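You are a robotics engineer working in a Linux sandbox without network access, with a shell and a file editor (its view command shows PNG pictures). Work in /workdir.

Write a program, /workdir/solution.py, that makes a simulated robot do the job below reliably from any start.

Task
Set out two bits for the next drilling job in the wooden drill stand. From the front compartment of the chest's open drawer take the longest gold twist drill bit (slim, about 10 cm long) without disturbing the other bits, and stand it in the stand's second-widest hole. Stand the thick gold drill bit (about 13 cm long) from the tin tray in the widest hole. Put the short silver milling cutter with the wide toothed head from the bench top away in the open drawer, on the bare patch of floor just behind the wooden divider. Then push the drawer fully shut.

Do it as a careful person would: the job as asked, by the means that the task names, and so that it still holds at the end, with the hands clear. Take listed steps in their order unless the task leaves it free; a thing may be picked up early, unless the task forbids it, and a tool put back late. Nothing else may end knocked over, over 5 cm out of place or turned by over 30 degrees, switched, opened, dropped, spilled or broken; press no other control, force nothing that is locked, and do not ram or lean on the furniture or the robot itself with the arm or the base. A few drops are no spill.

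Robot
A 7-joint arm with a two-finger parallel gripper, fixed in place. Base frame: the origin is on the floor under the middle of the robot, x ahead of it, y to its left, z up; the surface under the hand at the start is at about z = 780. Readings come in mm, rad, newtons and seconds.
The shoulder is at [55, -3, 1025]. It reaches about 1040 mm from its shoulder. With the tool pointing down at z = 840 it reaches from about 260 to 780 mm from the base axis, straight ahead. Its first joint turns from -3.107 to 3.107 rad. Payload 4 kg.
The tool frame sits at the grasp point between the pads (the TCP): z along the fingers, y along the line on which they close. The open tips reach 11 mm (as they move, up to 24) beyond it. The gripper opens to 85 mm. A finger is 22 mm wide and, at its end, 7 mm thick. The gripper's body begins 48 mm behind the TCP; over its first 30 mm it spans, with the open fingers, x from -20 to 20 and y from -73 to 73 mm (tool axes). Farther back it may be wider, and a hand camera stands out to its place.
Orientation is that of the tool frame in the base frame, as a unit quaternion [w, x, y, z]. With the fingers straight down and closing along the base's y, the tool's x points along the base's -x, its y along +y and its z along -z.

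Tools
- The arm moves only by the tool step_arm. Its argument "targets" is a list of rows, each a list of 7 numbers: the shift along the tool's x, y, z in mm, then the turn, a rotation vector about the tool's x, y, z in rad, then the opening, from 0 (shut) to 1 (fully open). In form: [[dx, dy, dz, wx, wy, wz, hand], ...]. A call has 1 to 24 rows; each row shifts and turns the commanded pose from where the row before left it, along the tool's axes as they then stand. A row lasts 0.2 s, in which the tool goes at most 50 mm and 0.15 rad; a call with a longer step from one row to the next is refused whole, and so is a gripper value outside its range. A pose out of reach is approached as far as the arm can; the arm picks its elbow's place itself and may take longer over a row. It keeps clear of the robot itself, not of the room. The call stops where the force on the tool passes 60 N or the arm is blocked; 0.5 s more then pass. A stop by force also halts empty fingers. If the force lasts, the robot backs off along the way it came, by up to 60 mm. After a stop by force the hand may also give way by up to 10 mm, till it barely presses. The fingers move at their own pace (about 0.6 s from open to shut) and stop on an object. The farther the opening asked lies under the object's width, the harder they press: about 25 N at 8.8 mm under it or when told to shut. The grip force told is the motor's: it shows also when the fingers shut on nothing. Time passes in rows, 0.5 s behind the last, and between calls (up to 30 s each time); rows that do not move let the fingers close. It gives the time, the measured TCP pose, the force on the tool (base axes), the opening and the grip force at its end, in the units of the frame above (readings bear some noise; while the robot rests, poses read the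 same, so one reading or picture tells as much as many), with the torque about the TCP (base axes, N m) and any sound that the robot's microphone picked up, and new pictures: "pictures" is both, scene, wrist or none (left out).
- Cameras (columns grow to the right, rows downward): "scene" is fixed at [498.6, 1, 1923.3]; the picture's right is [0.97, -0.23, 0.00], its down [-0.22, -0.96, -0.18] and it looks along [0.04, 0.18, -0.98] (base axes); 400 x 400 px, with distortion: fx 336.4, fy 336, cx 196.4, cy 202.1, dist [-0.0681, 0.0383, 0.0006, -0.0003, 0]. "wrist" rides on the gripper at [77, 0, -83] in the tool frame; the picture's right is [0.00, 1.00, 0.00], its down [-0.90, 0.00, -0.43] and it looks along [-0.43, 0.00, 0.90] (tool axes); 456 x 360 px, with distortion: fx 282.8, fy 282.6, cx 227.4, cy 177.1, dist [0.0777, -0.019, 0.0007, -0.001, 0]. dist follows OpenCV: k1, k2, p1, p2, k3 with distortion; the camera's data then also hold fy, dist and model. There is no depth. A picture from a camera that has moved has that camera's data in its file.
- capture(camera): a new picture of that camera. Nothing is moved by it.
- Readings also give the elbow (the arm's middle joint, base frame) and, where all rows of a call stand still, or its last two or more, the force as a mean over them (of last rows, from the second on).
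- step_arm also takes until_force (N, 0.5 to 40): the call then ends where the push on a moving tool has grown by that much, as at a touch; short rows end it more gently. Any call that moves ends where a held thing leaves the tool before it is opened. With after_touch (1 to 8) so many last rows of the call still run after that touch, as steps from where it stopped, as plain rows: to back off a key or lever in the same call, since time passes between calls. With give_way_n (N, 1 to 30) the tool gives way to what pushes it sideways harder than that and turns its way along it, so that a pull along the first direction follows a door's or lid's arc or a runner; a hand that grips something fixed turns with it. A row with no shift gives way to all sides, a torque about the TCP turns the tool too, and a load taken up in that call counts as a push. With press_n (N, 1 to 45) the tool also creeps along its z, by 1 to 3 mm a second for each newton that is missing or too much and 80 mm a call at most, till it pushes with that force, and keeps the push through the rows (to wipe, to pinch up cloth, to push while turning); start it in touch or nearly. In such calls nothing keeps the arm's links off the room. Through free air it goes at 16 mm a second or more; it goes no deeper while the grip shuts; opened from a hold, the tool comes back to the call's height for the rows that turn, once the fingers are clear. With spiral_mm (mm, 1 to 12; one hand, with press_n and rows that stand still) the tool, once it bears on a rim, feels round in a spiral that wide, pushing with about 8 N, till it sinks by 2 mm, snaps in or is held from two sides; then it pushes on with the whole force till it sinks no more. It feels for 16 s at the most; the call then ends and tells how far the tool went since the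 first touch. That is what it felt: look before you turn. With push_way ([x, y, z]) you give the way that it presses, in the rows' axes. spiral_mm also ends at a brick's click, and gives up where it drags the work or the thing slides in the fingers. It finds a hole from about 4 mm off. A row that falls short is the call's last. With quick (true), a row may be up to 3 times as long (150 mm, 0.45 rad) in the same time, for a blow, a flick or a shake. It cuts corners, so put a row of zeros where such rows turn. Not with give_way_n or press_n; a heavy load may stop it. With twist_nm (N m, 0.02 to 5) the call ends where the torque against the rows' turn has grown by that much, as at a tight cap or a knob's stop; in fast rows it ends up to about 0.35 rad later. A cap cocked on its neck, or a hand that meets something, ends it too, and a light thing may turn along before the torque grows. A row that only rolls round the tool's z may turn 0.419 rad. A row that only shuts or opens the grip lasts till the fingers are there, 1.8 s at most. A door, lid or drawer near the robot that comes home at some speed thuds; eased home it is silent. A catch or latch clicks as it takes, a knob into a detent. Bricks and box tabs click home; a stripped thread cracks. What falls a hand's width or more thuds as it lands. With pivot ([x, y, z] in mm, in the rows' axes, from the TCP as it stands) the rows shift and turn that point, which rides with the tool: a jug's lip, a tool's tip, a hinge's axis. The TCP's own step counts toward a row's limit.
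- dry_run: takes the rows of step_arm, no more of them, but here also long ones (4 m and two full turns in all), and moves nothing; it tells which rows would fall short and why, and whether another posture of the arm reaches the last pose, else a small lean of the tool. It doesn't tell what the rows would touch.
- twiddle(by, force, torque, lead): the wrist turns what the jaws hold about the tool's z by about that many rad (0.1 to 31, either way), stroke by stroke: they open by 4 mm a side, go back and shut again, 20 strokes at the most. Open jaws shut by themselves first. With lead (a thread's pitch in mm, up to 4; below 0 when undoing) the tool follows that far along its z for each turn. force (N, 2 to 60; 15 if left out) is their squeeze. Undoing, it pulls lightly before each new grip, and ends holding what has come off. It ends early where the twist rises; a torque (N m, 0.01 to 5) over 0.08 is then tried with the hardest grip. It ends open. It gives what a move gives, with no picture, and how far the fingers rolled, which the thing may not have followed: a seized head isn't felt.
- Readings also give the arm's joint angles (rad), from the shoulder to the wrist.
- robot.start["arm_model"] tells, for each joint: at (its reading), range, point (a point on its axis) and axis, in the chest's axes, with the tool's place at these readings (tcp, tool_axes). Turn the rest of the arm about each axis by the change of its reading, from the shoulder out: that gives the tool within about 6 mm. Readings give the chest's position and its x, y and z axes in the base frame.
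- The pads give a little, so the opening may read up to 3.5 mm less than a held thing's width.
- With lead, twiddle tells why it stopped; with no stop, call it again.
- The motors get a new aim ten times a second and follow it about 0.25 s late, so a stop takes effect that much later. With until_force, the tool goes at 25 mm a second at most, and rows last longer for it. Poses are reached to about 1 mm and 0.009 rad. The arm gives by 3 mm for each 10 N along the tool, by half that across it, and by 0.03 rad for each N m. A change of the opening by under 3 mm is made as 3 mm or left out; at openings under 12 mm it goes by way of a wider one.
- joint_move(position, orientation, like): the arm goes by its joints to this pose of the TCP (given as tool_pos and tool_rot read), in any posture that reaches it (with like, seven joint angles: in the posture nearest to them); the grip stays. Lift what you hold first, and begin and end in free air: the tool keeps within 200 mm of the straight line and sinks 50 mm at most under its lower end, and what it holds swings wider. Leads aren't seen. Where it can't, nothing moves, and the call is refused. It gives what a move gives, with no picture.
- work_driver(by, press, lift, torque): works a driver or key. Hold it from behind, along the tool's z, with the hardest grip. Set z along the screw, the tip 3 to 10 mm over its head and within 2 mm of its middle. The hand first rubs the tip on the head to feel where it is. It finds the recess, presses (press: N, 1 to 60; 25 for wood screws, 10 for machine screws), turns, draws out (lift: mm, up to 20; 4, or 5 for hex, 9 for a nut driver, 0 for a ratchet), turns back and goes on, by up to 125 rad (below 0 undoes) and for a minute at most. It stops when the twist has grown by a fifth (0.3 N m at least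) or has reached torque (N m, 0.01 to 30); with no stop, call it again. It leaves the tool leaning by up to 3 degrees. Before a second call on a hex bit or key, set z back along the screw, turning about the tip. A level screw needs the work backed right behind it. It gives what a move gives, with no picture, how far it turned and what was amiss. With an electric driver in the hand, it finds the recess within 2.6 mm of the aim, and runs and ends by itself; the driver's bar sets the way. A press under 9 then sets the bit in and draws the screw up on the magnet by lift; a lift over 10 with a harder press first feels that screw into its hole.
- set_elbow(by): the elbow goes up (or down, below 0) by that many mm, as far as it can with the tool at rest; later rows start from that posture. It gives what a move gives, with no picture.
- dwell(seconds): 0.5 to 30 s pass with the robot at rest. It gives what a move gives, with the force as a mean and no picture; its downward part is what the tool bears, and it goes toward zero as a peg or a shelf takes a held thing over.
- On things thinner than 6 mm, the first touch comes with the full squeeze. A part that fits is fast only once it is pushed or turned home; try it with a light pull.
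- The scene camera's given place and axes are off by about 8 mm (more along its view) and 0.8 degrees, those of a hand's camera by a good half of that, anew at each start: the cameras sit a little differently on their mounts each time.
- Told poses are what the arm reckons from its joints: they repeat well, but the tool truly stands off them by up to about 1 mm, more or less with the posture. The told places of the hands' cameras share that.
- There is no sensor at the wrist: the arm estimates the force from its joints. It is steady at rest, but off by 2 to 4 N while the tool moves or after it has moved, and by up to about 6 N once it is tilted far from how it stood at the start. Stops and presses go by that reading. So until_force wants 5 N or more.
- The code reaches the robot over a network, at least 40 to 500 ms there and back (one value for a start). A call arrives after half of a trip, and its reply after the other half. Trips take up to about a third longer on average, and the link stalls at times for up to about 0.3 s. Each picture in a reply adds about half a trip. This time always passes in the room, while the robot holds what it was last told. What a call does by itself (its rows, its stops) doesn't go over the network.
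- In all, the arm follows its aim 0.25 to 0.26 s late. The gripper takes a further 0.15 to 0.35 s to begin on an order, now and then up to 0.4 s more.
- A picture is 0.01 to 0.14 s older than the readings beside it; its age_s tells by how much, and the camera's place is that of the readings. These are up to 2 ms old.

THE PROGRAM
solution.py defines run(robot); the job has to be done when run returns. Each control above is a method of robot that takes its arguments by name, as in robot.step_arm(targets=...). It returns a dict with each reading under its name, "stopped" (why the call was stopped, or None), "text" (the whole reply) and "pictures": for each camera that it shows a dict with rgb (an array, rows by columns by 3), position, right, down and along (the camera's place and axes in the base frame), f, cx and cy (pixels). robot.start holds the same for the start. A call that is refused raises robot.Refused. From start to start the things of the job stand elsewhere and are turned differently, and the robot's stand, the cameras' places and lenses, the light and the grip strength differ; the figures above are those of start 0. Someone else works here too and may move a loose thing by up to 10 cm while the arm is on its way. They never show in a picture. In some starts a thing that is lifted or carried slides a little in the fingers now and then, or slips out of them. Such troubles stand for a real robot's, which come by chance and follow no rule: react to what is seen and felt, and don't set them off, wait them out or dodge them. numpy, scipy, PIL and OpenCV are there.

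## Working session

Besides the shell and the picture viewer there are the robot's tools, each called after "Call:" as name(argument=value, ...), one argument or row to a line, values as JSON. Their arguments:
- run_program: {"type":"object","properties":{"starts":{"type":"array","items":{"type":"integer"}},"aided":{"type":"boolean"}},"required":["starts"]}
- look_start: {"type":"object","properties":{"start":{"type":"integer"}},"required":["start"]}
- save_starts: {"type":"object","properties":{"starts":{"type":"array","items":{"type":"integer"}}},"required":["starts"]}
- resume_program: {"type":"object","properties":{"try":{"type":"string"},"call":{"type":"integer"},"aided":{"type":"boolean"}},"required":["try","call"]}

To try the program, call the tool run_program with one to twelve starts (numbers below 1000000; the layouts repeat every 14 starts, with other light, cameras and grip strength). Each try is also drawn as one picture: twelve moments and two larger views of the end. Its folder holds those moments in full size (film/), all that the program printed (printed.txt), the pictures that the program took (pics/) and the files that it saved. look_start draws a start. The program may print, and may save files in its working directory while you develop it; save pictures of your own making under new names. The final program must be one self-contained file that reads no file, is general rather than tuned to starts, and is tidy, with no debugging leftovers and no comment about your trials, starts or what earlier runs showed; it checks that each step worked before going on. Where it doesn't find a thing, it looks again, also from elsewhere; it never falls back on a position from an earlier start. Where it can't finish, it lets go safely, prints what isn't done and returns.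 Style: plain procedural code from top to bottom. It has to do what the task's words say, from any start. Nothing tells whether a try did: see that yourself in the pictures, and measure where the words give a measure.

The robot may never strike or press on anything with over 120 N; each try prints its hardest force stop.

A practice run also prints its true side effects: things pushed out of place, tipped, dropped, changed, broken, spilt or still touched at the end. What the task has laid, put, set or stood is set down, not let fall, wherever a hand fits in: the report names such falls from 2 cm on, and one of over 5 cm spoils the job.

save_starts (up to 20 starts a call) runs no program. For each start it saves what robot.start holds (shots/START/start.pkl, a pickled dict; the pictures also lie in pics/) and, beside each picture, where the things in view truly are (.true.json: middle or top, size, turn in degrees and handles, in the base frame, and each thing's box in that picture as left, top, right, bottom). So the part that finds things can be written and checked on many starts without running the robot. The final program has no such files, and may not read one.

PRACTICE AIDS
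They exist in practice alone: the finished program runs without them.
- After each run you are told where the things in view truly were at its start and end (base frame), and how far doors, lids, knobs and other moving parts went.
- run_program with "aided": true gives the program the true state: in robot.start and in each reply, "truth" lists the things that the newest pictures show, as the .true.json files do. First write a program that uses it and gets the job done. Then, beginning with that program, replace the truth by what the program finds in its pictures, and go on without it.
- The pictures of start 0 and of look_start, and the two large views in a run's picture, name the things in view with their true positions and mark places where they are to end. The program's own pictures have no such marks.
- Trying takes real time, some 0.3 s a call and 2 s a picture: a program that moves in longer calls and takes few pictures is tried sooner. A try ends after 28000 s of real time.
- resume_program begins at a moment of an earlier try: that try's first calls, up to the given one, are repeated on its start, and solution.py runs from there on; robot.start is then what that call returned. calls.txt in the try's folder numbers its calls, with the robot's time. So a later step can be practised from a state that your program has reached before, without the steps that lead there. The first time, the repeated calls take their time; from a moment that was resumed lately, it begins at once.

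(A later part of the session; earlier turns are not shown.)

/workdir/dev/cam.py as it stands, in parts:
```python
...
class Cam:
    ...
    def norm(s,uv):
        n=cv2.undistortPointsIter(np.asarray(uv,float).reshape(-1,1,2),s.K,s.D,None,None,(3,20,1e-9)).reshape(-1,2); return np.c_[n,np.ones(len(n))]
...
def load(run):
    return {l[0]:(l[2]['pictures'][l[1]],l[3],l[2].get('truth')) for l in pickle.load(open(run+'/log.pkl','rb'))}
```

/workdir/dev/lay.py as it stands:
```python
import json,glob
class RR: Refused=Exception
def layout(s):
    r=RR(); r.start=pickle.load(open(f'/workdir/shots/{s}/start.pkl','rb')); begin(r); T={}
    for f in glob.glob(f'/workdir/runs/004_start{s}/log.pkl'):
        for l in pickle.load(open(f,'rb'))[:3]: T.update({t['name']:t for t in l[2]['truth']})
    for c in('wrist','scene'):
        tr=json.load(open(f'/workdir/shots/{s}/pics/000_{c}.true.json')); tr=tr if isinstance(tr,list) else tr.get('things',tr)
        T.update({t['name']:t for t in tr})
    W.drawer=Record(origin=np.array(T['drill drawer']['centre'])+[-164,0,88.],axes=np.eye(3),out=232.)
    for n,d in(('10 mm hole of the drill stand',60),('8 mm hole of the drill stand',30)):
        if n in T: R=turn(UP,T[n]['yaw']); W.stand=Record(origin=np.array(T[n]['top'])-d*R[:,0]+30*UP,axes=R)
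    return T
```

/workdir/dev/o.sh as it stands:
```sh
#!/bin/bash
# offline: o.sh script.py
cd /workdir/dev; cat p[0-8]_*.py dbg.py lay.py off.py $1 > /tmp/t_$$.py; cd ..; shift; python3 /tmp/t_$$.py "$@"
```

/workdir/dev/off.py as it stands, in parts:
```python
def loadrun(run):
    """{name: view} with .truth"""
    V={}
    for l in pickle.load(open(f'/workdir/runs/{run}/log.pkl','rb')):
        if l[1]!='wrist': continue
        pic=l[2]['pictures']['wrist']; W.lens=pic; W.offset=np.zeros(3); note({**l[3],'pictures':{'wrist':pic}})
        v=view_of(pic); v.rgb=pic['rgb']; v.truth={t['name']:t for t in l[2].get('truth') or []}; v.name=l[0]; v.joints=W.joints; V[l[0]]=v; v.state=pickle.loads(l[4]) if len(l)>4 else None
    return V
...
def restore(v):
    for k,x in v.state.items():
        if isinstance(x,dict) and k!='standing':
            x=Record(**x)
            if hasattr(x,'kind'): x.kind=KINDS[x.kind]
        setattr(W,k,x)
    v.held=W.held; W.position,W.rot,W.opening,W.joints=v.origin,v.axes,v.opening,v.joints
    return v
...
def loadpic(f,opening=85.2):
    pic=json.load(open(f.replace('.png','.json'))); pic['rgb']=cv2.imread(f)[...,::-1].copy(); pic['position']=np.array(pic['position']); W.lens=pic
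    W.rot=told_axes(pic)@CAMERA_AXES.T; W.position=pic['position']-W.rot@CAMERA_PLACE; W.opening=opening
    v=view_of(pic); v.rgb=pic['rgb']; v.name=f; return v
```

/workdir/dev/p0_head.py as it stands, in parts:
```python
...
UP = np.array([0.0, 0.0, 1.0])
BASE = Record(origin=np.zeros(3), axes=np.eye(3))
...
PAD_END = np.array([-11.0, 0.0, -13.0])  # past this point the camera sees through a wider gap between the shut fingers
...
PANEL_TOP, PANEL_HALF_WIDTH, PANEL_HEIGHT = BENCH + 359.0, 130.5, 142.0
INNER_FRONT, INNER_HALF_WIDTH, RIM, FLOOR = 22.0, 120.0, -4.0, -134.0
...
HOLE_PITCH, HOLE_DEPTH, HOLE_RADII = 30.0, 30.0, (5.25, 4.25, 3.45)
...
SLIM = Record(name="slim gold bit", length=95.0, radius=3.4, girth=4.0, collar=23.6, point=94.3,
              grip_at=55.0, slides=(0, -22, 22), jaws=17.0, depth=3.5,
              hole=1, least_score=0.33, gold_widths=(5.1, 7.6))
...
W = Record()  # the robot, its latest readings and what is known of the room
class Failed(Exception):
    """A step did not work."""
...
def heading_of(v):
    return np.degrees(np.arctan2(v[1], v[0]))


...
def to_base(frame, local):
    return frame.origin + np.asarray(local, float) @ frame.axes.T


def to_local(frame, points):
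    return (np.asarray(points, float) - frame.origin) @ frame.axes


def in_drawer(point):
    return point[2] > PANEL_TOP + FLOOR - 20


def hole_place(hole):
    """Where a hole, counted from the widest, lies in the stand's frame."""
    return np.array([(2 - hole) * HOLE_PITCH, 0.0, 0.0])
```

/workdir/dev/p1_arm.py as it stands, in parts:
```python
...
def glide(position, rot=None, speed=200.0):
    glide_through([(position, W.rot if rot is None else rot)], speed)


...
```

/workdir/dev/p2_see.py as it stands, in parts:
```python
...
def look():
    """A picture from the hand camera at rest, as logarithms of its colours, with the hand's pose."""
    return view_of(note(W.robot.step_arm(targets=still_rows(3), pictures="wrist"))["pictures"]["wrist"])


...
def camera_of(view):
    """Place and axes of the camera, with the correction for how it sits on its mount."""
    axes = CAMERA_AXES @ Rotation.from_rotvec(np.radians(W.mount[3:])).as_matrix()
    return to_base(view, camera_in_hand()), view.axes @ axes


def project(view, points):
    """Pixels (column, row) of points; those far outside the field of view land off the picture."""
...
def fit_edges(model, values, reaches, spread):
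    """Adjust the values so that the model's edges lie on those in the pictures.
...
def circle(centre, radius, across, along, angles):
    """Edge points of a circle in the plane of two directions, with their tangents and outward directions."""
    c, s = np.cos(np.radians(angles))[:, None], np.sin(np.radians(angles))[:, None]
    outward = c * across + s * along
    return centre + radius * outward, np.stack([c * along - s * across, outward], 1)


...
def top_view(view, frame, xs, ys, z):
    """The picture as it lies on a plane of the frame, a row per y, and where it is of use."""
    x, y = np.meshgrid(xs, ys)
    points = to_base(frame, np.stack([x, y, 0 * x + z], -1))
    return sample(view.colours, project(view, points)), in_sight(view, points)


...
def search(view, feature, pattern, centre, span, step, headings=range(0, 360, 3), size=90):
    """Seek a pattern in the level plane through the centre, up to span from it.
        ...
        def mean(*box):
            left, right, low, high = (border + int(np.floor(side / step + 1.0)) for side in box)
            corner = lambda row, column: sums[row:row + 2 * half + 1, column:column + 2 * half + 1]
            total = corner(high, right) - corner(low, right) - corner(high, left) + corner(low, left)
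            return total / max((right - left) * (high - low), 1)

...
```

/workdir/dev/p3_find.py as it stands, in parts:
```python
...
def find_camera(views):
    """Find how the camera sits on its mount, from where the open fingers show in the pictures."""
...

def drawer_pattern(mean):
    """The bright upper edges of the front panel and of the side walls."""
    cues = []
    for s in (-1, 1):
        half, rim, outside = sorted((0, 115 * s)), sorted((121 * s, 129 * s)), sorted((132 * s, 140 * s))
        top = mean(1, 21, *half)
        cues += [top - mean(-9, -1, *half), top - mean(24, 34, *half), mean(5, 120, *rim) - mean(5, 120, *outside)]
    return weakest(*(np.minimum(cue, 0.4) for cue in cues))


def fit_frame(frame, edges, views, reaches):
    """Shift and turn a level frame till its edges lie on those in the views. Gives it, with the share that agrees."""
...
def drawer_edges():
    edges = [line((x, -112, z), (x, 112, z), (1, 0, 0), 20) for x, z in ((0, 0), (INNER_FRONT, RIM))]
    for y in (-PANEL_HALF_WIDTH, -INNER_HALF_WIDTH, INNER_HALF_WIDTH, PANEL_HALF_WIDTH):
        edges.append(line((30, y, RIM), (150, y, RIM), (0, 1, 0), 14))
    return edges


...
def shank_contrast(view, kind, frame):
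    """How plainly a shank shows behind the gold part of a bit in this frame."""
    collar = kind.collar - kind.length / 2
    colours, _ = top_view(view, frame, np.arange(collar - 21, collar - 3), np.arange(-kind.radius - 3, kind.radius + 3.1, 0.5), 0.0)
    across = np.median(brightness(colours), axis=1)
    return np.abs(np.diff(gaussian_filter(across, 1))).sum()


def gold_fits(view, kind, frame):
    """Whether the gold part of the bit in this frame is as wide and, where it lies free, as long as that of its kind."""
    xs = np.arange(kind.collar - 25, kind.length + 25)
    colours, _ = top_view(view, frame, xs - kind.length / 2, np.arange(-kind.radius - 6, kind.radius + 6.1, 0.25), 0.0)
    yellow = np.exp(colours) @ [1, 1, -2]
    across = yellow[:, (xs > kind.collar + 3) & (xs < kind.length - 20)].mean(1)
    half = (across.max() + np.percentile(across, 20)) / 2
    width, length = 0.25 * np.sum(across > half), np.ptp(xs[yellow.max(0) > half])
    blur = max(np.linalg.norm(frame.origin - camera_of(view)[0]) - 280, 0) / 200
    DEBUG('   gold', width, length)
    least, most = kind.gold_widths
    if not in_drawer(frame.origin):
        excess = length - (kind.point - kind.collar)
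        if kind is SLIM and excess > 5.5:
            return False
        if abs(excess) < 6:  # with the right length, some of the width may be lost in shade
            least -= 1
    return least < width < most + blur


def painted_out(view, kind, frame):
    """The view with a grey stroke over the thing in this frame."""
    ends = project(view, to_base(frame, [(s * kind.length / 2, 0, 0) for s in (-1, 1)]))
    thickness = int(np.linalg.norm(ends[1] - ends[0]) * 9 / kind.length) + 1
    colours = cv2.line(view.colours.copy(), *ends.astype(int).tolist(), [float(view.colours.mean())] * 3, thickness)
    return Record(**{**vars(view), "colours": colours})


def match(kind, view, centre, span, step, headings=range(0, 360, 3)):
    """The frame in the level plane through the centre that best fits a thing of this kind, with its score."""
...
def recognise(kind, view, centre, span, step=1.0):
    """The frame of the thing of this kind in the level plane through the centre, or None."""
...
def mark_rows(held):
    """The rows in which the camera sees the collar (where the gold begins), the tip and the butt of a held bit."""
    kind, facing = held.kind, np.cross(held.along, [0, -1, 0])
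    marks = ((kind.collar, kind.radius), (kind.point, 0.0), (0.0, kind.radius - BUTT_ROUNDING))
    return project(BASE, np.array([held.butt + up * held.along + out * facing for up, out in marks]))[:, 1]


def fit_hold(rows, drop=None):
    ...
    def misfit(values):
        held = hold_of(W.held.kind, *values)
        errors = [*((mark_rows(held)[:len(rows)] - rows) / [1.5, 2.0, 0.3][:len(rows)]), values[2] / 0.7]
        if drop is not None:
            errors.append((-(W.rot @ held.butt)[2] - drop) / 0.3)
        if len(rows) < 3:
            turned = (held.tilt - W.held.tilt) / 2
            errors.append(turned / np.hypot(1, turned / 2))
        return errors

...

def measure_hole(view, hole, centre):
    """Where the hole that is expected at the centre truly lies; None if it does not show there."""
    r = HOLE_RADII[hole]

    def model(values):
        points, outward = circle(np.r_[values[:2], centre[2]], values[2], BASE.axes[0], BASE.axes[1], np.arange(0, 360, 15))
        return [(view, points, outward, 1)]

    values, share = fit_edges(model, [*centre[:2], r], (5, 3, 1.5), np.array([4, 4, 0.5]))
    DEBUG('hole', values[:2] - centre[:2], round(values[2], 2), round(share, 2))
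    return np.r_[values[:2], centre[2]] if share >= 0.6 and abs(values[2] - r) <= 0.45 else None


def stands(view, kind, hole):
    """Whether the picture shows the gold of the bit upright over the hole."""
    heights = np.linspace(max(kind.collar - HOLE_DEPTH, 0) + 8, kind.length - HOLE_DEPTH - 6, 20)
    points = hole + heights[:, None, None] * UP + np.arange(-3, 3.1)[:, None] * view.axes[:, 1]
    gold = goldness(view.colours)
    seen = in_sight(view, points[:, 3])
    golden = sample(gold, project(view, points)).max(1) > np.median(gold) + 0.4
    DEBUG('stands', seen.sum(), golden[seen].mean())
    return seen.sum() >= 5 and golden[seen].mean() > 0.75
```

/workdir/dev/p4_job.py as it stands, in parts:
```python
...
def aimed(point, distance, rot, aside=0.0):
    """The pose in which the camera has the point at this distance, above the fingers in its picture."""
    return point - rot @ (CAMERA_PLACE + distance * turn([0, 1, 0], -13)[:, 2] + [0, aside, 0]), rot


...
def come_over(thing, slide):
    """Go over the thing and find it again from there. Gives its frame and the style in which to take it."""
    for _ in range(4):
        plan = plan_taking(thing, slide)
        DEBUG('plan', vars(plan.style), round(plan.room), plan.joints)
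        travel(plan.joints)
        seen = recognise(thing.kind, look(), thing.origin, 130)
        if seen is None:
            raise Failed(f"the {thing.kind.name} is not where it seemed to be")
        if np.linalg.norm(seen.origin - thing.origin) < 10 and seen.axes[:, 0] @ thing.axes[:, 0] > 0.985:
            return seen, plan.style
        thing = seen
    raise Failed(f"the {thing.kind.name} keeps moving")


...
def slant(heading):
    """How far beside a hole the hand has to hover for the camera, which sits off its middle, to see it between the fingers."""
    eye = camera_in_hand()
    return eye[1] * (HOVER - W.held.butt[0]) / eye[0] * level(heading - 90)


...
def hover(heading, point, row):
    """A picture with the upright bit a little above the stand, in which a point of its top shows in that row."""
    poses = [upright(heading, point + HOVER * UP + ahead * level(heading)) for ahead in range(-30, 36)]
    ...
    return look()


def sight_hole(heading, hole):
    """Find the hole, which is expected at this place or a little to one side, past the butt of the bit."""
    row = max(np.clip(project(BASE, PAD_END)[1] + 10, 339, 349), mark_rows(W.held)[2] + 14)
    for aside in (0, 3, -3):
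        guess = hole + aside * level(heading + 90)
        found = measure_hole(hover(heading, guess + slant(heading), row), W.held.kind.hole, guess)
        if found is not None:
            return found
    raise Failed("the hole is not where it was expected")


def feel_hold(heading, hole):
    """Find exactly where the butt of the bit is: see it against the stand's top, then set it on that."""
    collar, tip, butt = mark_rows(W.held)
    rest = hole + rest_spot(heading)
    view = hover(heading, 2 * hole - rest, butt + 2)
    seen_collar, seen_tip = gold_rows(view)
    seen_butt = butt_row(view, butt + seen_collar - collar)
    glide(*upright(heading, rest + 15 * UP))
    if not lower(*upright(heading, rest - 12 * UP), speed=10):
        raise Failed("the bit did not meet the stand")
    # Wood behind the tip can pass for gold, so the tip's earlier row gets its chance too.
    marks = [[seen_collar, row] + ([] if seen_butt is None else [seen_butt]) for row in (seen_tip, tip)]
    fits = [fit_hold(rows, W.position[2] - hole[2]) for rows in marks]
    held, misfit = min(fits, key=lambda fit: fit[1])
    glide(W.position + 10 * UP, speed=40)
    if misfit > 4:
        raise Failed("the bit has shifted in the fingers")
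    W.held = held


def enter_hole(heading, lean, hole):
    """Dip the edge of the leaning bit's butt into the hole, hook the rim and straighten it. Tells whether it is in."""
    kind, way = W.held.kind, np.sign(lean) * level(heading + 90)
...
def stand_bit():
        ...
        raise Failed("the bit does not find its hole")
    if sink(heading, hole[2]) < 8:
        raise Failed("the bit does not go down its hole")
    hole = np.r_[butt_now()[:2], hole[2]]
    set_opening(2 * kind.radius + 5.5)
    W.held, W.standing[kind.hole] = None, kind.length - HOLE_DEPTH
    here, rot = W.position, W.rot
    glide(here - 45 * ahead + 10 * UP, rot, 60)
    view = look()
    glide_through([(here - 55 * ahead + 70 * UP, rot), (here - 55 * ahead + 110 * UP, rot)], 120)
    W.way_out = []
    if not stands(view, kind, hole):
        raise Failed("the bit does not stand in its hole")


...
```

```bash
cd /workdir; for r in 047_start7034 047_start7002 047_start308 036_start210 036_start216; do echo $r; grep -E "fit 2|touched|grip|laid" runs/$r/debug.txt | head -16 | cut -c1-90; done; grep -n "step_arm" runs/047_start7034/calls.txt | head -2; python3 - <<'E'
import pickle
for s in (7034,7002,7061,7021,7068):
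    st=pickle.load(open(f'/workdir/shots/{s}/start.pkl','rb')); print(s,st['chest position'],st['chest axes'],st['tool_pos'])
E
```

```text
047_start7034
   43 fit 2 [-0.7  -0.01 -3.71  0.92 -1.49  4.26] 0.72
   51 grip [ 0.65 -0.43  0.14] 6.9
  121 laid [ 0.41 -0.39 -2.35]
  154 fit 2 [-2.06  0.48 -6.75 -0.09 -0.49  3.49] 0.8
  161 touched [0.89 0.21 2.52]
  163 grip [0.59 0.11 2.82] 6.9
  242 fit 2 [ 0.64 -0.59 -2.96 -0.17 -0.08  4.68] 0.88
  248 touched [ 0.34 -0.76  0.86]
  250 grip [ 0.14 -0.76  1.76] 9.9
  332 laid [ 0.05  0.19 -3.23]
  367 fit 2 [-0.74  0.94 -6.36  0.07 -0.26  5.5 ] 0.81
  374 touched [ 0.79 -0.12 -0.14]
  376 grip [ 0.59 -0.12  0.16] 9.9
  458 laid [ 0.12  0.15 -3.85]
  492 fit 2 [-0.65  0.69 -6.76  0.17 -0.49  5.41] 0.83
  499 touched [1.4  0.47 0.42]
047_start7002
   50 fit 2 [ 2.   -0.68 -0.99  0.94 -1.77  4.39] 0.83
   58 grip [-0.2  -0.7   0.64] 6.9
  123 fit 2 [ 1.46  0.37  0.32  0.05 -0.39  4.73] 0.85
  130 touched [ 0.13 -0.31  0.2 ]
  132 grip [ 1.13 -0.41  1.6 ] 9.9
  204 touched [-0.72 -0.17 -2.6 ]
  206 grip [ 0.28  0.73 -1.9 ] 12.0
  222 laid [ 0.19 -0.59  1.24]
047_start308
A grip failed because the hand has no room at the slim gold bit.
   57 fit 2 [ 0.48  0.03 -1.18  0.85 -0.35  4.07] 0.65
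   63 touched [0.45 0.49 6.46]
   65 grip [0.45 0.39 7.56] 0.0
A grip failed because the fingers missed the slim gold bit.
   82 fit 2 [-0.53  0.66 -2.53 -0.5   3.54  4.03] 0.69
   88 touched [ 0.4  -0.13  1.28]
   91 grip [ 0.3  -0.03  2.28] 6.6
  107 laid [-0.04  0.85  2.07]
  144 fit 2 [-0.5   0.2  -2.29 -0.2   1.33  3.47] 0.75
  150 touched [-0.21 -0.02  2.11]
  152 grip [ 0.09 -0.12  3.41] 6.6
  227 fit 2 [ 2.09 -0.24  1.15  0.07 -0.28  4.55] 0.81
  233 touched [0.47 0.3  0.27]
  236 grip [0.47 0.3  0.97] 10.1
  315 touched [ 0.18  0.31 -3.49]
036_start210
   50 fit 2 [ 1.13 -0.34  0.24  0.47 -3.16  4.09] 0.68
   57 grip [ 0.   -0.03  0.83] 6.7
  125 fit 2 [ 2.68  0.32  3.37 -0.06 -0.52  4.6 ] 0.82
  132 touched [-0.66  0.02 -0.65]
  134 grip [-0.36 -0.48  0.45] 10.1
  234 touched [-0.3  -0.55 -2.86]
  236 grip [-0.3  -0.25 -1.76] 12.0
  256 laid [-0.04 -0.03  2.04]
036_start216
   49 fit 2 [ 1.03 -0.53 -0.71 -0.1  -2.13  3.97] 0.74
   57 grip [ 0.71 -0.52  0.92] 6.8
  122 fit 2 [ 2.4  -0.2   2.07 -0.02 -0.53  4.54] 0.81
  129 touched [-0.09  0.04 -0.58]
  131 grip [ 0.21 -0.06  0.72] 10.0
  201 touched [0.15 0.7  0.26]
  203 grip [ 0.35 -0.4   1.46] 12.0
  224 laid [-0.53  0.46  2.89]
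2:2 8.9 s step_arm
4:4 12.4 s step_arm
7034 [-0.3, -0.0, 1024.9] [[1.0, -0.0002, 0.0], [0.0002, 1.0, 0.0], [0.0, 0.0, 1.0]] [351.8, -133.6, 1196.2]
7002 [0.2, 0.1, 1024.8] [[1.0, -0.0002, 0.0], [0.0002, 1.0, 0.0], [0.0, 0.0, 1.0]] [370.3, 66.3, 1196.4]
7061 [-0.0, 0.0, 1025.0] [[1.0, -0.0002, 0.0], [0.0002, 1.0, 0.0], [0.0, 0.0, 1.0]] [397.9, 229.7, 1195.6]
7021 [0.2, 0.1, 1024.9] [[1.0, -0.0002, 0.0], [0.0002, 1.0, 0.0], [0.0, 0.0, 1.0]] [347.7, -143.5, 1196.4]
7068 [0.2, -0.0, 1024.7] [[1.0, -0.0002, 0.0], [0.0002, 1.0, 0.0], [0.0, 0.0, 1.0]] [317.4, 202.3, 1216.6]
```

```bash
cd /workdir; python3 - <<'E'
s=open('dev/p3_find.py').read()
s=s.replace("errors.append((-(W.rot @ held.butt)[2] - drop) / 0.3)","errors.append((-(W.rot @ held.butt)[2] - drop) / 1.5)")
s=s.replace('''def drawer_pattern(mean):''','''def hole_pattern(mean):
    """A dark spot in pale wood."""
    return mean(-7, 7, -7, 7) - mean(-3, 3, -3, 3)


def drawer_pattern(mean):''')
old=s[s.index("def measure_hole("):s.index("def stands(")]
new='''def measure_hole(view, hole, near):
    """Where the hole that is expected near this place lies, and whether its whole rim shows."""
    r, spot = HOLE_RADII[hole], search(view, brightness, hole_pattern, near, 9, 0.5, [0], 8)
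    if spot.score < 0.15:
        raise Failed("the hole is not where it was expected")

    def model(values):
        points, outward = circle(np.r_[values[:2], near[2]], values[2], BASE.axes[0], BASE.axes[1], np.arange(0, 360, 15))
        return [(view, points, outward, 1)]

    values, share = fit_edges(model, [*spot.origin[:2], r], (4, 3, 1.5), np.array([4, 4, 0.5]))
    DEBUG('hole', values[:2] - near[:2], round(values[2], 2), round(share, 2), spot.score, spot.origin[:2] - near[:2])
    return (np.r_[values[:2], near[2]], True) if share >= 0.6 and abs(values[2] - r) <= 0.45 else (spot.origin, False)


'''
s=s.replace(old,new)
open('dev/p3_find.py','w').write(s)
s=open('dev/p4_job.py').read()
old=s[s.index("def sight_hole("):s.index("def feel_hold(")]
new='''def sight_hole(heading, near):
    """Find the hole, which is expected near this place, past the butt of the bit; aim anew till it shows where aimed."""
    hole, row = near, max(np.clip(project(BASE, PAD_END)[1] + 10, 339, 349), mark_rows(W.held)[2] + 14)
    for _ in range(4):
        aim = hole
        hole, whole = measure_hole(hover(heading, aim + slant(heading), row), W.held.kind.hole, near)
        if whole and np.linalg.norm(hole - aim) < 2.5:
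            return hole
    raise Failed("the hole is not to be made out")


'''
s=s.replace(old,new)
s=s.replace('''    """Find exactly where the butt of the bit is: see it against the stand's top, then set it on that."""''','''    """Find exactly where the butt of the bit is: see it against the stand's top, then set it on that. Gives that height."""''')
s=s.replace('''    held, misfit = min(fits, key=lambda fit: fit[1])
    glide(W.position + 10 * UP, speed=40)
    if misfit > 4:
        raise Failed("the bit has shifted in the fingers")
    W.held = held
''','''    held, misfit = min(fits, key=lambda fit: fit[1])
    top = (W.position + W.rot @ held.butt)[2]
    DEBUG('top', top - hole[2], misfit)
    glide(W.position + 10 * UP, speed=40)
    if misfit > 4:
        raise Failed("the bit has shifted in the fingers")
    W.held = held
    return top
''')
s=s.replace("    feel_hold(heading, hole)\n","    hole[2] = feel_hold(heading, hole)\n")
open('dev/p4_job.py','w').write(s)
E
cat > dev/t39.py <<'E'
msgs=[]
def DEBUG(*a): msgs.append(a)
for d in sorted(glob.glob('runs/047_*')+glob.glob('runs/036_*')+glob.glob('runs/032_*')):
    run=d[5:]; V=loadrun(run); out=[]
    for n,v in V.items():
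        if 'hover' not in n or len(out)>=7: continue
        restore(v); c=to_base(W.stand,hole_place(W.held.kind.hole))
        if project(v,c)[1]<325 or abs(project(v,c)[0]-project(BASE,PAD_END)[0])>14: continue
        try: h,ok=measure_hole(v,W.held.kind.hole,c); m=msgs[-1]; out.append('%s:%s %.2f/%.1f/%.1f%s'%(n[:2],(h-c)[:2].round(1),m[4],np.linalg.norm(m[1]-m[5]),m[3],'' if ok else '!'))
        except Failed: out.append(n[:2]+' none')
    print(run[9:],' '.join(out).replace('  ',' '))
E
dev/o.sh t39.py
cat > dev/t40.py <<'E'
msgs=[]
def DEBUG(*a): msgs.append(a)
rows=[]
def cands(v,centre,span,tag):
    true=to_base(W.drawer,(82,61,0)); view=v
    for k in range(3):
        f=match(SLIM,view,centre,span,1.0)
        if f.score<0.3: break
        ok=gold_fits(view,SLIM,f); w,l=msgs[-1][1:3]
        o=match(SLIM,view,to_base(f,(SLIM.collar-2,0,0)),10,1.0,heading_of(f.axes[:,0])+np.array([177,180,183]))
        b=max(f,o,key=lambda x:x.score+.15*shank_contrast(view,SLIM,x))
        rows.append((tag,k,np.linalg.norm((b.origin-true)[:2])<12,f.score,b.score,w,l,shank_contrast(view,SLIM,b),ok,to_local(W.drawer,b.origin)[:2].round(),np.linalg.norm(f.origin-camera_of(v)[0])))
        view=painted_out(view,SLIM,f)
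for d in sorted(glob.glob('runs/047_*')+glob.glob('runs/036_*')+glob.glob('runs/032_*')+glob.glob('runs/042_*')+glob.glob('runs/037_*')):
    fs=sorted(glob.glob(d+'/pics/*_wrist.png'))[1:7]; W.held=None; W.drawer=None
    vs=[loadpic(f) for f in fs[:5]]+[loadpic(fs[5],17)]; find_camera(vs[:3])
    found=max((search(view,brightness,drawer_pattern,np.array([520,view.origin[1],PANEL_TOP]),200,1.5,range(-3,4),145) for view in vs[:3]),key=lambda f:f.score)
    dr,_=max((fit_frame(found,drawer_edges(),[view],(4,2)) for view in vs[:3]),key=lambda fit:fit[1]); W.drawer=Record(origin=dr.origin,axes=dr.axes,out=232.)
    for i in (3,4,5): cands(vs[i],to_base(W.drawer,(110,0,FLOOR+10)),140,(d[5:],i))
pickle.dump(rows,open('dev/cands.pkl','wb'))
E
time dev/o.sh t40.py; cat > /tmp/c.py <<'E'
import pickle,numpy as np,collections
R=pickle.load(open('/workdir/dev/cands.pkl','rb'))
G=collections.defaultdict(list)
for r in R: G[('TRUE' if r[2] else str(np.round(r[9]/20)*20),r[0][1])].append(r)
for k,g in sorted(G.items()):
    if len(g)<3 and not any(r[8] for r in g): continue
    p=lambda i:'%.2f/%.2f/%.2f'%tuple(np.percentile([r[i] for r in g],[0,50,100]))
    print(k,len(g),'first',sum(r[1]==0 for r in g),'pass',sum(r[8] for r in g),'score',p(3),'w',p(5),'len',p(6),'shank',p(7),'dist %.0f'%np.median([r[10] for r in g]))
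E
python3 /tmp/c.py
```

```text
200 10:[0.1 1. ] 1.24/0.6/1.0 12:[0.1 0.9] 1.30/0.6/1.0 19:[0.4 1. ] 1.19/1.5/1.0 21:[0.1 1. ] 1.17/1.2/1.0
201 10:[0.7 1. ] 1.26/0.7/1.0 12:[0.6 1.1] 1.29/0.6/1.0 19:[0.4 0.6] 1.19/0.9/1.0 21:[0.3 0.6] 1.17/1.3/1.0
202 10:[ 0.3 -0.4] 1.31/0.8/1.0 12:[ 0.5 -0.4] 1.33/0.5/1.0
203 10:[-1.8 0.2] 1.33/0.7/1.0 12:[-1.6 0. ] 1.32/0.4/1.0 19:[-0.7 -0.1] 1.21/1.3/1.0 20:[-0.4 -0.1] 1.18/1.1/1.0 21:[-0.6 -0. ] 1.23/1.5/1.0
204 10:[-0.5 0.9] 1.31/1.0/1.0 12:[-0.5 0.7] 1.32/1.0/1.0 19:[-0.8 0.9] 1.13/1.6/1.0 21:[-0.7 0.9] 1.14/1.3/1.0
205 10:[-1.2 0.3] 1.25/0.8/1.0 11:[-1.3 0.4] 1.25/0.8/1.0 12:[-1.3 0.5] 1.25/1.2/1.0 19:[-1.  0.5] 1.26/1.6/1.0 20:[-1.2 0.6] 1.21/1.4/1.0 21:[-1.1 0.6] 1.20/1.2/1.0
206 10:[-0.6 -0.2] 1.25/0.5/1.0 12:[-0.5 0. ] 1.24/0.5/1.0
207 10:[0.2 2. ] 1.13/0.8/0.8 12:[-0.1 2.1] 1.17/0.4/1.0 19:[-1.  2.4] 1.10/1.6/1.0 20:[-1.2 2.5] 1.16/1.8/1.0 21:[-1.2 2.5] 1.19/1.9/1.0
208 10:[ 0.5 -1. ] 1.26/0.5/1.0 12:[ 0.5 -1.2] 1.18/0.5/0.8 19:[-0.2 -0.9] 1.08/1.2/1.0 20:[-0.2 -0.8] 1.10/1.5/1.0 21:[-0. -0.7] 1.05/1.2/1.0
209 10:[-0.  0.5] 1.28/0.5/1.0 12:[0. 0.3] 1.27/0.5/1.0 19:[0.4 0.4] 1.13/1.4/1.0 20:[0.2 0.5] 1.09/1.3/1.0 21:[0.4 0.7] 1.16/1.2/1.0
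210 10:[-1.5 1. ] 1.20/0.5/0.8 11:[-1.1 1.3] 0.83/1.1/0.9 12:[-1.5 1.1] 1.26/1.0/1.0 19:[-2.1 -0.2] 1.21/1.4/1.0 20:[-1.9 -0.3] 1.18/1.6/1.0 21:[-2.2 -0.5] 1.17/1.3/1.0 22:[-2.3 -0.4] 1.18/1.7/1.0
211 10:[-1.2 -0.6] 1.30/0.8/1.0 12:[-1.7 -0.8] 1.24/0.8/1.0 19:[-1.4 -1.2] 1.13/1.4/1.0 21:[-1.5 -1.2] 1.12/1.2/1.0
212 10:[-1.1 0.3] 1.22/0.5/1.0 12:[-1.  0.2] 1.23/0.6/1.0 19:[-0.7 -0.6] 1.10/1.3/1.0 20:[-0.9 -0.7] 1.09/1.6/0.9 21:[-1.1 -0.8] 1.06/1.0/1.0
213 10:[-0.2 -1. ] 1.19/0.3/0.8 11:[-0.1 -0.7] 1.22/0.9/1.0 12:[-0.3 -1. ] 1.18/0.7/0.8 19:[ 0.1 -1. ] 1.17/1.7/1.0 20:[ 0.5 -0.9] 1.07/1.5/0.9 21:[ 0.5 -0.6] 1.20/1.5/1.0
216 10:[-0.5 0.4] 1.31/0.5/1.0 12:[-0.4 0.7] 1.29/0.6/1.0 19:[-0.4 0.7] 1.21/1.3/1.0 21:[-0.5 0.6] 1.19/1.3/1.0
220 10:[-0.7 0.3] 1.19/0.8/1.0 11:[-1.5 2.5] 0.77/1.4/0.5! 12:[-0.5 0.3] 1.23/0.5/1.0 19:[-0.4 0.4] 1.15/2.1/1.0 20:[-0.3 0.2] 1.12/1.4/1.0 21:[-0.1 0.5] 1.17/2.0/1.0
308 22:[0.4 0.2] 1.32/0.5/1.0 23:[0.7 0.2] 1.27/1.0/0.8 24:[0.8 0.3] 1.29/0.8/1.0 31:[0.9 1.2] 1.15/1.4/1.0 32:[0.8 1.2] 1.12/1.8/0.7 33:[1. 1.1] 1.15/1.1/1.0
4202 10:[-0.3 0.1] 1.18/0.7/1.0 12:[0.2 0.3] 1.12/0.8/1.0 19:[ 0. -0.1] 1.10/1.0/1.0 21:[-0.1 -0. ] 1.10/1.1/1.0
4211 10:[ 1.8 -4.9] 1.02/1.2/0.9 11:[-8.  2.5] 0.32/2.8/0.1! 12:[ 2. -5.4] 1.31/0.8/1.0 19:[ 3.1 -5.9] 1.13/2.3/0.7 20:[ 3.2 -5.7] 1.02/2.3/0.6 21:[ 3.2 -5.8] 1.22/2.3/0.8 23:[ 3.2 -6.2] 1.14/2.2/0.7
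7002 10:[-0.1 -0.3] 1.27/0.9/1.0 12:[ 0.1 -0.4] 1.34/0.6/1.0 19:[0.5 0.7] 1.15/1.5/1.0 21:[0.5 0.6] 1.11/1.5/1.0
7021 10:[-0.8 1.1] 1.29/0.7/1.0 11:[-1.  1.3] 1.27/0.6/1.0 12:[-0.8 1. ] 1.28/0.7/1.0 19:[-0.9 1.5] 1.21/1.7/1.0 20:[-1.2 1.2] 1.18/1.3/1.0 21:[-1.2 1.3] 1.21/1.3/1.0
7034 10:[ 2.5 -3.5] 0.60/1.0/0.5! 11:[ 1.6 -2.8] 1.08/0.3/1.0 12:[ 1.8 -3. ] 1.14/0.3/1.0 15:[ 1.8 -3.7] 1.02/0.4/1.0 25:[ 2.1 -3.2] 0.79/0.5/0.7 26:[ 1.8 -2.9] 1.08/0.4/1.0 27:[ 1.4 -3. ] 1.19/0.4/1.0
7061 10:[-1.3 -0.1] 1.37/0.2/0.9 12:[-1.2 -0.4] 1.34/0.8/0.8 19:[-0.7 -0.4] 1.16/0.4/0.8 21:[-0.7 -0.3] 1.13/0.8/0.8
7068 10:[-0. -1.4] 1.30/0.5/1.0 12:[ 0. -1.3] 1.27/0.6/1.0 19:[-0.5 -1.2] 1.11/1.5/1.0 20:[-0.3 -0.9] 1.06/1.3/0.9 21:[-0.3 -1.2] 1.12/1.4/1.0
('TRUE', 3) 48 first 48 pass 48 score 0.58/0.66/0.74 w 6.00/6.50/7.25 len 86.00/87.00/96.00 shank 1.88/2.41/2.98 dist 373
('TRUE', 4) 9 first 9 pass 9 score 0.54/0.64/0.75 w 6.50/6.75/7.25 len 86.00/89.00/90.00 shank 0.05/0.62/1.87 dist 358
('TRUE', 5) 46 first 46 pass 46 score 0.59/0.67/0.76 w 6.00/6.25/7.25 len 89.00/91.00/106.00 shank 1.10/1.72/2.62 dist 289
('[ 80. 120.]', 3) 43 first 0 pass 10 score 0.34/0.50/0.63 w 4.50/5.00/6.00 len 73.00/75.00/107.00 shank 0.47/0.78/1.03 dist 375
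('[ 80. 120.]', 5) 26 first 0 pass 9 score 0.50/0.56/0.65 w 4.50/5.00/5.75 len 69.00/75.00/102.00 shank 0.30/0.46/1.23 dist 311
('[100.  40.]', 4) 35 first 35 pass 35 score 0.41/0.55/0.71 w 6.00/6.75/7.25 len 72.00/83.00/99.00 shank 0.73/0.90/1.72 dist 364
('[100.  40.]', 5) 1 first 1 pass 1 score 0.57/0.57/0.57 w 7.50/7.50/7.50 len 109.00/109.00/109.00 shank 1.01/1.01/1.01 dist 280
('[100.  60.]', 4) 2 first 2 pass 2 score 0.51/0.51/0.51 w 7.00/7.12/7.25 len 86.00/87.00/88.00 shank 1.20/1.21/1.22 dist 355
('[100. 120.]', 3) 5 first 0 pass 3 score 0.45/0.46/0.52 w 4.75/5.25/5.25 len 72.00/76.00/78.00 shank 0.74/1.00/1.16 dist 379
('[100. 120.]', 4) 21 first 0 pass 0 score 0.30/0.38/0.50 w 4.25/4.50/5.00 len 73.00/105.00/108.00 shank 0.52/1.12/1.74 dist 384
('[100. 120.]', 5) 15 first 0 pass 3 score 0.35/0.54/0.61 w 4.25/4.75/5.25 len 71.00/75.00/101.00 shank 0.42/0.59/2.49 dist 308
('[120.  20.]', 3) 28 first 0 pass 7 score 0.30/0.32/0.41 w 7.75/8.25/9.00 len 51.00/53.00/69.00 shank 2.12/2.58/3.17 dist 382
('[120.  20.]', 4) 13 first 0 pass 6 score 0.30/0.32/0.41 w 7.50/8.25/9.00 len 51.00/53.00/69.00 shank 2.38/2.77/3.22 dist 360
('[120.  20.]', 5) 32 first 0 pass 4 score 0.30/0.33/0.38 w 7.25/8.00/8.75 len 51.00/57.50/67.00 shank 2.29/2.78/3.57 dist 276
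('[120.  40.]', 4) 3 first 2 pass 2 score 0.30/0.56/0.60 w 6.25/6.75/8.50 len 68.00/79.00/82.00 shank 0.97/1.24/2.15 dist 363
('[120.  40.]', 5) 1 first 1 pass 1 score 0.58/0.58/0.58 w 7.25/7.25/7.25 len 108.00/108.00/108.00 shank 0.82/0.82/0.82 dist 282
('[120. 120.]', 5) 7 first 0 pass 1 score 0.38/0.59/0.61 w 4.25/4.75/5.50 len 69.00/96.00/100.00 shank 0.44/0.49/0.74 dist 310
real	3m52.208s
user	4m1.714s
sys	0m14.174s
```

```bash
cd /workdir; cat > /tmp/c.py <<'E'
import pickle,numpy as np,collections
R=pickle.load(open('/workdir/dev/cands.pkl','rb'))
true=[r for r in R if r[2] and r[0][1]!=4]; thin=[r for r in R if r[9][1]>100]; mill=[r for r in R if r[9][1]<32 and r[9][0]>105]
print('true widths',sorted(collections.Counter(float(r[5]) for r in true).items()))
print('thin widths',sorted(collections.Counter(float(r[5]) for r in thin).items()))
print('thin >=5.5',[(r[0],round(r[3],2),float(r[5]),round(float(r[7]),2)) for r in thin if r[5]>=5.5])
print('true <=6',[(round(r[3],2),float(r[5]),round(float(r[7]),2)) for r in true if r[5]<=6])
print('mill <7.8',[(round(r[3],2),float(r[5]),float(r[6])) for r in mill if r[5]<7.8])
E
python3 /tmp/c.py; grep -n "def gold_fits" -A22 dev/p3_find.py | tail -12
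```

```text
true widths [(6.0, 5), (6.25, 28), (6.5, 35), (6.75, 15), (7.0, 8), (7.25, 3)]
thin widths [(4.25, 4), (4.5, 19), (4.75, 38), (5.0, 32), (5.25, 17), (5.5, 7), (5.75, 1), (6.0, 1)]
thin >=5.5 [(('032_start200', 3), 0.5, 5.5, 0.72), (('032_start201', 5), 0.5, 5.5, 0.38), (('032_start203', 3), 0.44, 5.5, 0.72), (('036_start209', 3), 0.44, 6.0, 0.84), (('037_start310', 5), 0.54, 5.5, 0.34), (('037_start311', 5), 0.55, 5.5, 0.38), (('042_start4202', 5), 0.52, 5.5, 0.3), (('047_start308', 5), 0.59, 5.5, 0.49), (('047_start4202', 5), 0.52, 5.75, 0.39)]
true <=6 [(0.67, 6.0, 2.62), (0.74, 6.0, 1.79), (0.7, 6.0, 2.62), (0.71, 6.0, 2.11), (0.66, 6.0, 2.17)]
mill <7.8 [(0.35, 7.75, 63.99999999999999), (0.33, 7.75, 62.99999999999999), (0.34, 7.75, 68.0), (0.35, 7.75, 62.99999999999999), (0.36, 7.75, 69.0), (0.32, 7.75, 68.0), (0.37, 7.75, 67.0), (0.34, 7.25, 63.99999999999999), (0.39, 7.75, 51.99999999999999), (0.38, 7.75, 52.99999999999999), (0.36, 7.75, 63.99999999999999), (0.41, 7.75, 52.99999999999999), (0.35, 7.75, 62.99999999999999), (0.35, 7.25, 51.99999999999999), (0.34, 7.75, 62.99999999999999), (0.33, 7.75, 52.99999999999999), (0.32, 7.75, 50.99999999999999), (0.31, 7.75, 50.99999999999999), (0.34, 7.5, 50.99999999999999), (0.32, 7.5, 50.99999999999999), (0.31, 7.5, 51.99999999999999)]
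179-    if not in_drawer(frame.origin):
180-        excess = length - (kind.point - kind.collar)
181-        if kind is SLIM and excess > 5.5:
182-            return False
183-        if abs(excess) < 6:  # with the right length, some of the width may be lost in shade
184-            least -= 1
185-    return least < width < most + blur
186-
187-
188-def painted_out(view, kind, frame):
189-    """The view with a grey stroke over the thing in this frame."""
190-    ends = project(view, to_base(frame, [(s * kind.length / 2, 0, 0) for s in (-1, 1)]))
```

```bash
cd /workdir; python3 - <<'E'
s=open('dev/p3_find.py').read()
old=s[s.index("def gold_fits("):s.index("def painted_out(")]
new='''def gold_fits(view, kind, frame):
    """Whether the gold part of the bit in this frame is as wide and as long as that of its kind."""
    xs = np.arange(kind.collar - 25, kind.length + 25)
    colours, _ = top_view(view, frame, xs - kind.length / 2, np.arange(-kind.radius - 6, kind.radius + 6.1, 0.25), 0.0)
    yellow = np.exp(colours) @ [1, 1, -2]
    across = yellow[:, (xs > kind.collar + 3) & (xs < kind.length - 20)].mean(1)
    half = (across.max() + np.percentile(across, 20)) / 2
    width, ends = 0.25 * np.sum(across > half), xs[yellow.max(0) > half][[0, -1]] - (kind.collar, kind.point)
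    blur = max(np.linalg.norm(frame.origin - camera_of(view)[0]) - 280, 0) / 200
    (least, most), excess = kind.gold_widths, ends[1] - ends[0]
    DEBUG('   gold', width, ends)
    if in_drawer(frame.origin):  # there are thinner and shorter gold bits, and one may touch its end
        return least + 0.5 < width < most + blur and excess > -5 and np.abs(ends).min() < 9
    if kind is SLIM and excess > 5.5:
        return False
    shade = 1.0 if abs(excess) < 6 else 0.0  # with the right length, some of the width may be lost in shade
    return least - shade < width < most + blur


'''
s=s.replace(old,new)
open('dev/p3_find.py','w').write(s)
s=open('dev/p4_job.py').read()
s=s.replace('''        seen = recognise(thing.kind, look(), thing.origin, 130)
''','''        view = look()
        seen = recognise(thing.kind, view, thing.origin, 12) if in_drawer(thing.origin) else None
        seen = seen or recognise(thing.kind, view, thing.origin, 130)
''')
open('dev/p4_job.py','w').write(s)
E
cat > dev/t41.py <<'E'
msgs=[]
def DEBUG(*a): msgs.append(a)
part=int(sys.argv[1])
for d in sorted(glob.glob('runs/047_*')+glob.glob('runs/036_*')+glob.glob('runs/032_*')+glob.glob('runs/042_*')+glob.glob('runs/037_*'))[part::2]:
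    fs=sorted(glob.glob(d+'/pics/*_wrist.png'))[1:7]; W.held=None; W.drawer=None
    vs=[loadpic(f) for f in fs[:5]]+[loadpic(fs[5],17)]; find_camera(vs[:3])
    found=max((search(view,brightness,drawer_pattern,np.array([520,view.origin[1],PANEL_TOP]),200,1.5,range(-1,2),145) for view in vs[:3]),key=lambda f:f.score)
    dr,_=max((fit_frame(found,drawer_edges(),[view],(4,2)) for view in vs[:3]),key=lambda fit:fit[1]); W.drawer=Record(origin=dr.origin,axes=dr.axes,out=232.)
    out=[]; fmt=lambda t:'None' if t is None else '%.0f,%.0f h%.0f'%(*(to_local(W.drawer,t.origin)[:2]-(81,61)),heading_of(t.axes[:,0]))+' e%.0f/%.0f'%tuple([m for m in msgs if m[0]=='   gold'][-1][2])
    t=spot(SLIM,vs[3]); out.append(fmt(t)); out.append(fmt(spot(SLIM,vs[4])))
    if t: out.append(fmt(recognise(SLIM,vs[5],t.origin,12)))
    print(d[9:].replace('start',''),' | '.join(out))
E
(OMP_NUM_THREADS=1 dev/o.sh t41.py 0 > /tmp/a0.txt & OMP_NUM_THREADS=1 dev/o.sh t41.py 1 > /tmp/a1.txt; wait); cat /tmp/a0.txt /tmp/a1.txt
```

```text
200 1,1 h-42 e0/25 | 24,-21 h135 e-2/25 | 2,1 h-42 e-1/25
202 1,2 h-42 e1/17 | 24,-21 h135 e-4/14 | 1,3 h-42 e1/21
204 1,1 h-42 e2/18 | 26,-23 h138 e-3/13 | 1,1 h-42 e1/20
206 3,3 h-42 e0/16 | 28,-21 h138 e-2/8 | 1,2 h-42 e1/20
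208 0,1 h-42 e1/17 | 27,-23 h138 e-6/0 | 0,1 h-42 e1/20
210 3,3 h-42 e0/17 | 12,-7 h-42 e-7/8 | 1,3 h-42 e0/21
212 1,3 h-42 e1/18 | 28,-22 h138 e-6/1 | 1,2 h-42 e1/21
216 2,1 h-42 e0/16 | 25,-22 h135 e-1/17 | 0,1 h-42 e0/20
308 0,1 h-42 e1/17 | 11,-8 h-42 e-12/5 | 2,2 h-42 e-1/19
310 2,-0 h-42 e0/16 | 24,-20 h135 e1/20 | 2,1 h-42 e0/21
312 2,1 h-42 e0/15 | 25,-22 h138 e-5/0 | 0,3 h-42 e1/20
314 0,1 h-42 e1/18 | 27,-23 h138 e-6/1 | 1,0 h-42 e-1/19
316 2,-2 h-42 e0/15 | 4,-4 h-42 e-4/13 | 0,-0 h-42 e1/20
320 3,3 h-42 e1/16 | 27,-19 h135 e-1/17 | 2,3 h-42 e0/21
4200 1,1 h-42 e1/16 | 27,-23 h138 e-4/13 | 2,3 h-42 e1/21
4202 -0,2 h-42 e3/18 | 25,-22 h135 e-1/17 | 1,2 h-42 e0/20
4204 2,3 h-42 e1/17 | 7,-2 h-42 e-6/13 | 1,2 h-42 e1/21
4206 2,2 h-42 e0/16 | 29,-22 h138 e-6/2 | 2,2 h-42 e1/22
4210 2,1 h-42 e0/15 | 26,-21 h138 e-2/16 | 0,3 h-42 e1/21
4212 1,-0 h-42 e0/15 | 25,-23 h138 e-4/14 | 1,1 h-42 e-1/18
308 2,-0 h-42 e-1/15 | 10,-7 h-45 e-10/5 | 2,1 h-42 e-1/19
4211 -2,1 h-42 e0/15 | -2,2 h-42 e2/20 | 0,2 h-42 e0/20
7021 3,1 h-42 e-1/14 | 27,-21 h138 e-5/-4 | -0,3 h-42 e1/20
7061 2,2 h-42 e0/16 | 1,3 h-42 e1/20 | 1,1 h-42 e0/21
201 3,1 h-42 e0/16 | 25,-22 h135 e-4/9 | 1,2 h-42 e1/21
203 4,2 h-42 e0/16 | 26,-20 h135 e-5/5 | 1,1 h-42 e0/19
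205 3,-1 h-42 e-1/14 | 27,-23 h138 e-3/25 | 1,-1 h-42 e0/19
207 3,0 h-42 e1/16 | 26,-24 h138 e-6/-1 | 2,2 h-42 e0/20
209 2,1 h-42 e1/17 | 26,-23 h135 e-5/6 | 2,-0 h-42 e-1/25
211 2,1 h-42 e0/15 | 26,-22 h138 e-6/-5 | 1,0 h-42 e1/21
213 1,0 h-42 e1/16 | 8,-6 h-42 e-10/8 | -1,0 h-42 e2/21
220 0,1 h-42 e1/18 | 1,1 h-42 e0/19 | 0,-0 h-42 e0/20
309 1,1 h-42 e1/16 | 27,-23 h138 e-6/-1 | 1,1 h-42 e0/20
311 2,-0 h-42 e-1/15 | 27,-23 h138 e-4/5 | -1,2 h-42 e1/20
313 8,-0 h-42 e1/18 | 32,-23 h135 e-1/17 | 8,-1 h-42 e0/20
315 4,2 h-42 e-1/15 | 30,-21 h135 e1/12 | 2,2 h-42 e1/20
317 2,1 h-42 e0/15 | 27,-23 h138 e-6/0 | 0,1 h-42 e1/21
321 2,-0 h-42 e0/16 | 28,-24 h138 e-5/1 | -0,0 h-42 e1/20
4201 1,1 h-42 e0/16 | 27,-23 h138 e-6/1 | 1,2 h-42 e0/21
4203 2,1 h-42 e0/17 | 25,-21 h135 e-1/17 | 0,3 h-42 e1/22
4205 1,2 h-42 e2/17 | 27,-23 h138 e-4/8 | 1,2 h-42 e0/20
4207 2,2 h-42 e0/17 | 26,-22 h138 e-7/8 | -0,1 h-42 e1/21
4211 -1,2 h-42 e0/15 | -2,2 h-42 e2/20 | 0,2 h-42 e0/20
4213 1,1 h-42 e2/18 | 1,1 h-42 e1/20 | 1,-1 h-42 e-1/17
4202 2,1 h-42 e1/16 | 26,-22 h138 e-2/16 | 1,2 h-42 e0/20
7002 2,0 h-42 e0/16 | 28,-25 h141 e-7/-4 | 1,1 h-42 e1/21
7034 2,2 h-42 e0/15 | 27,-22 h138 e-6/0 | 1,2 h-42 e0/19
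7068 3,3 h-42 e0/16 | 26,-17 h135 e1/20 | 3,3 h-42 e0/21
```

```bash
cd /workdir; dev/build.sh p0_head.py p1_arm.py p2_see.py p3_find.py p4_job.py dbg.py
```

```text
1700 ../solution.py
```

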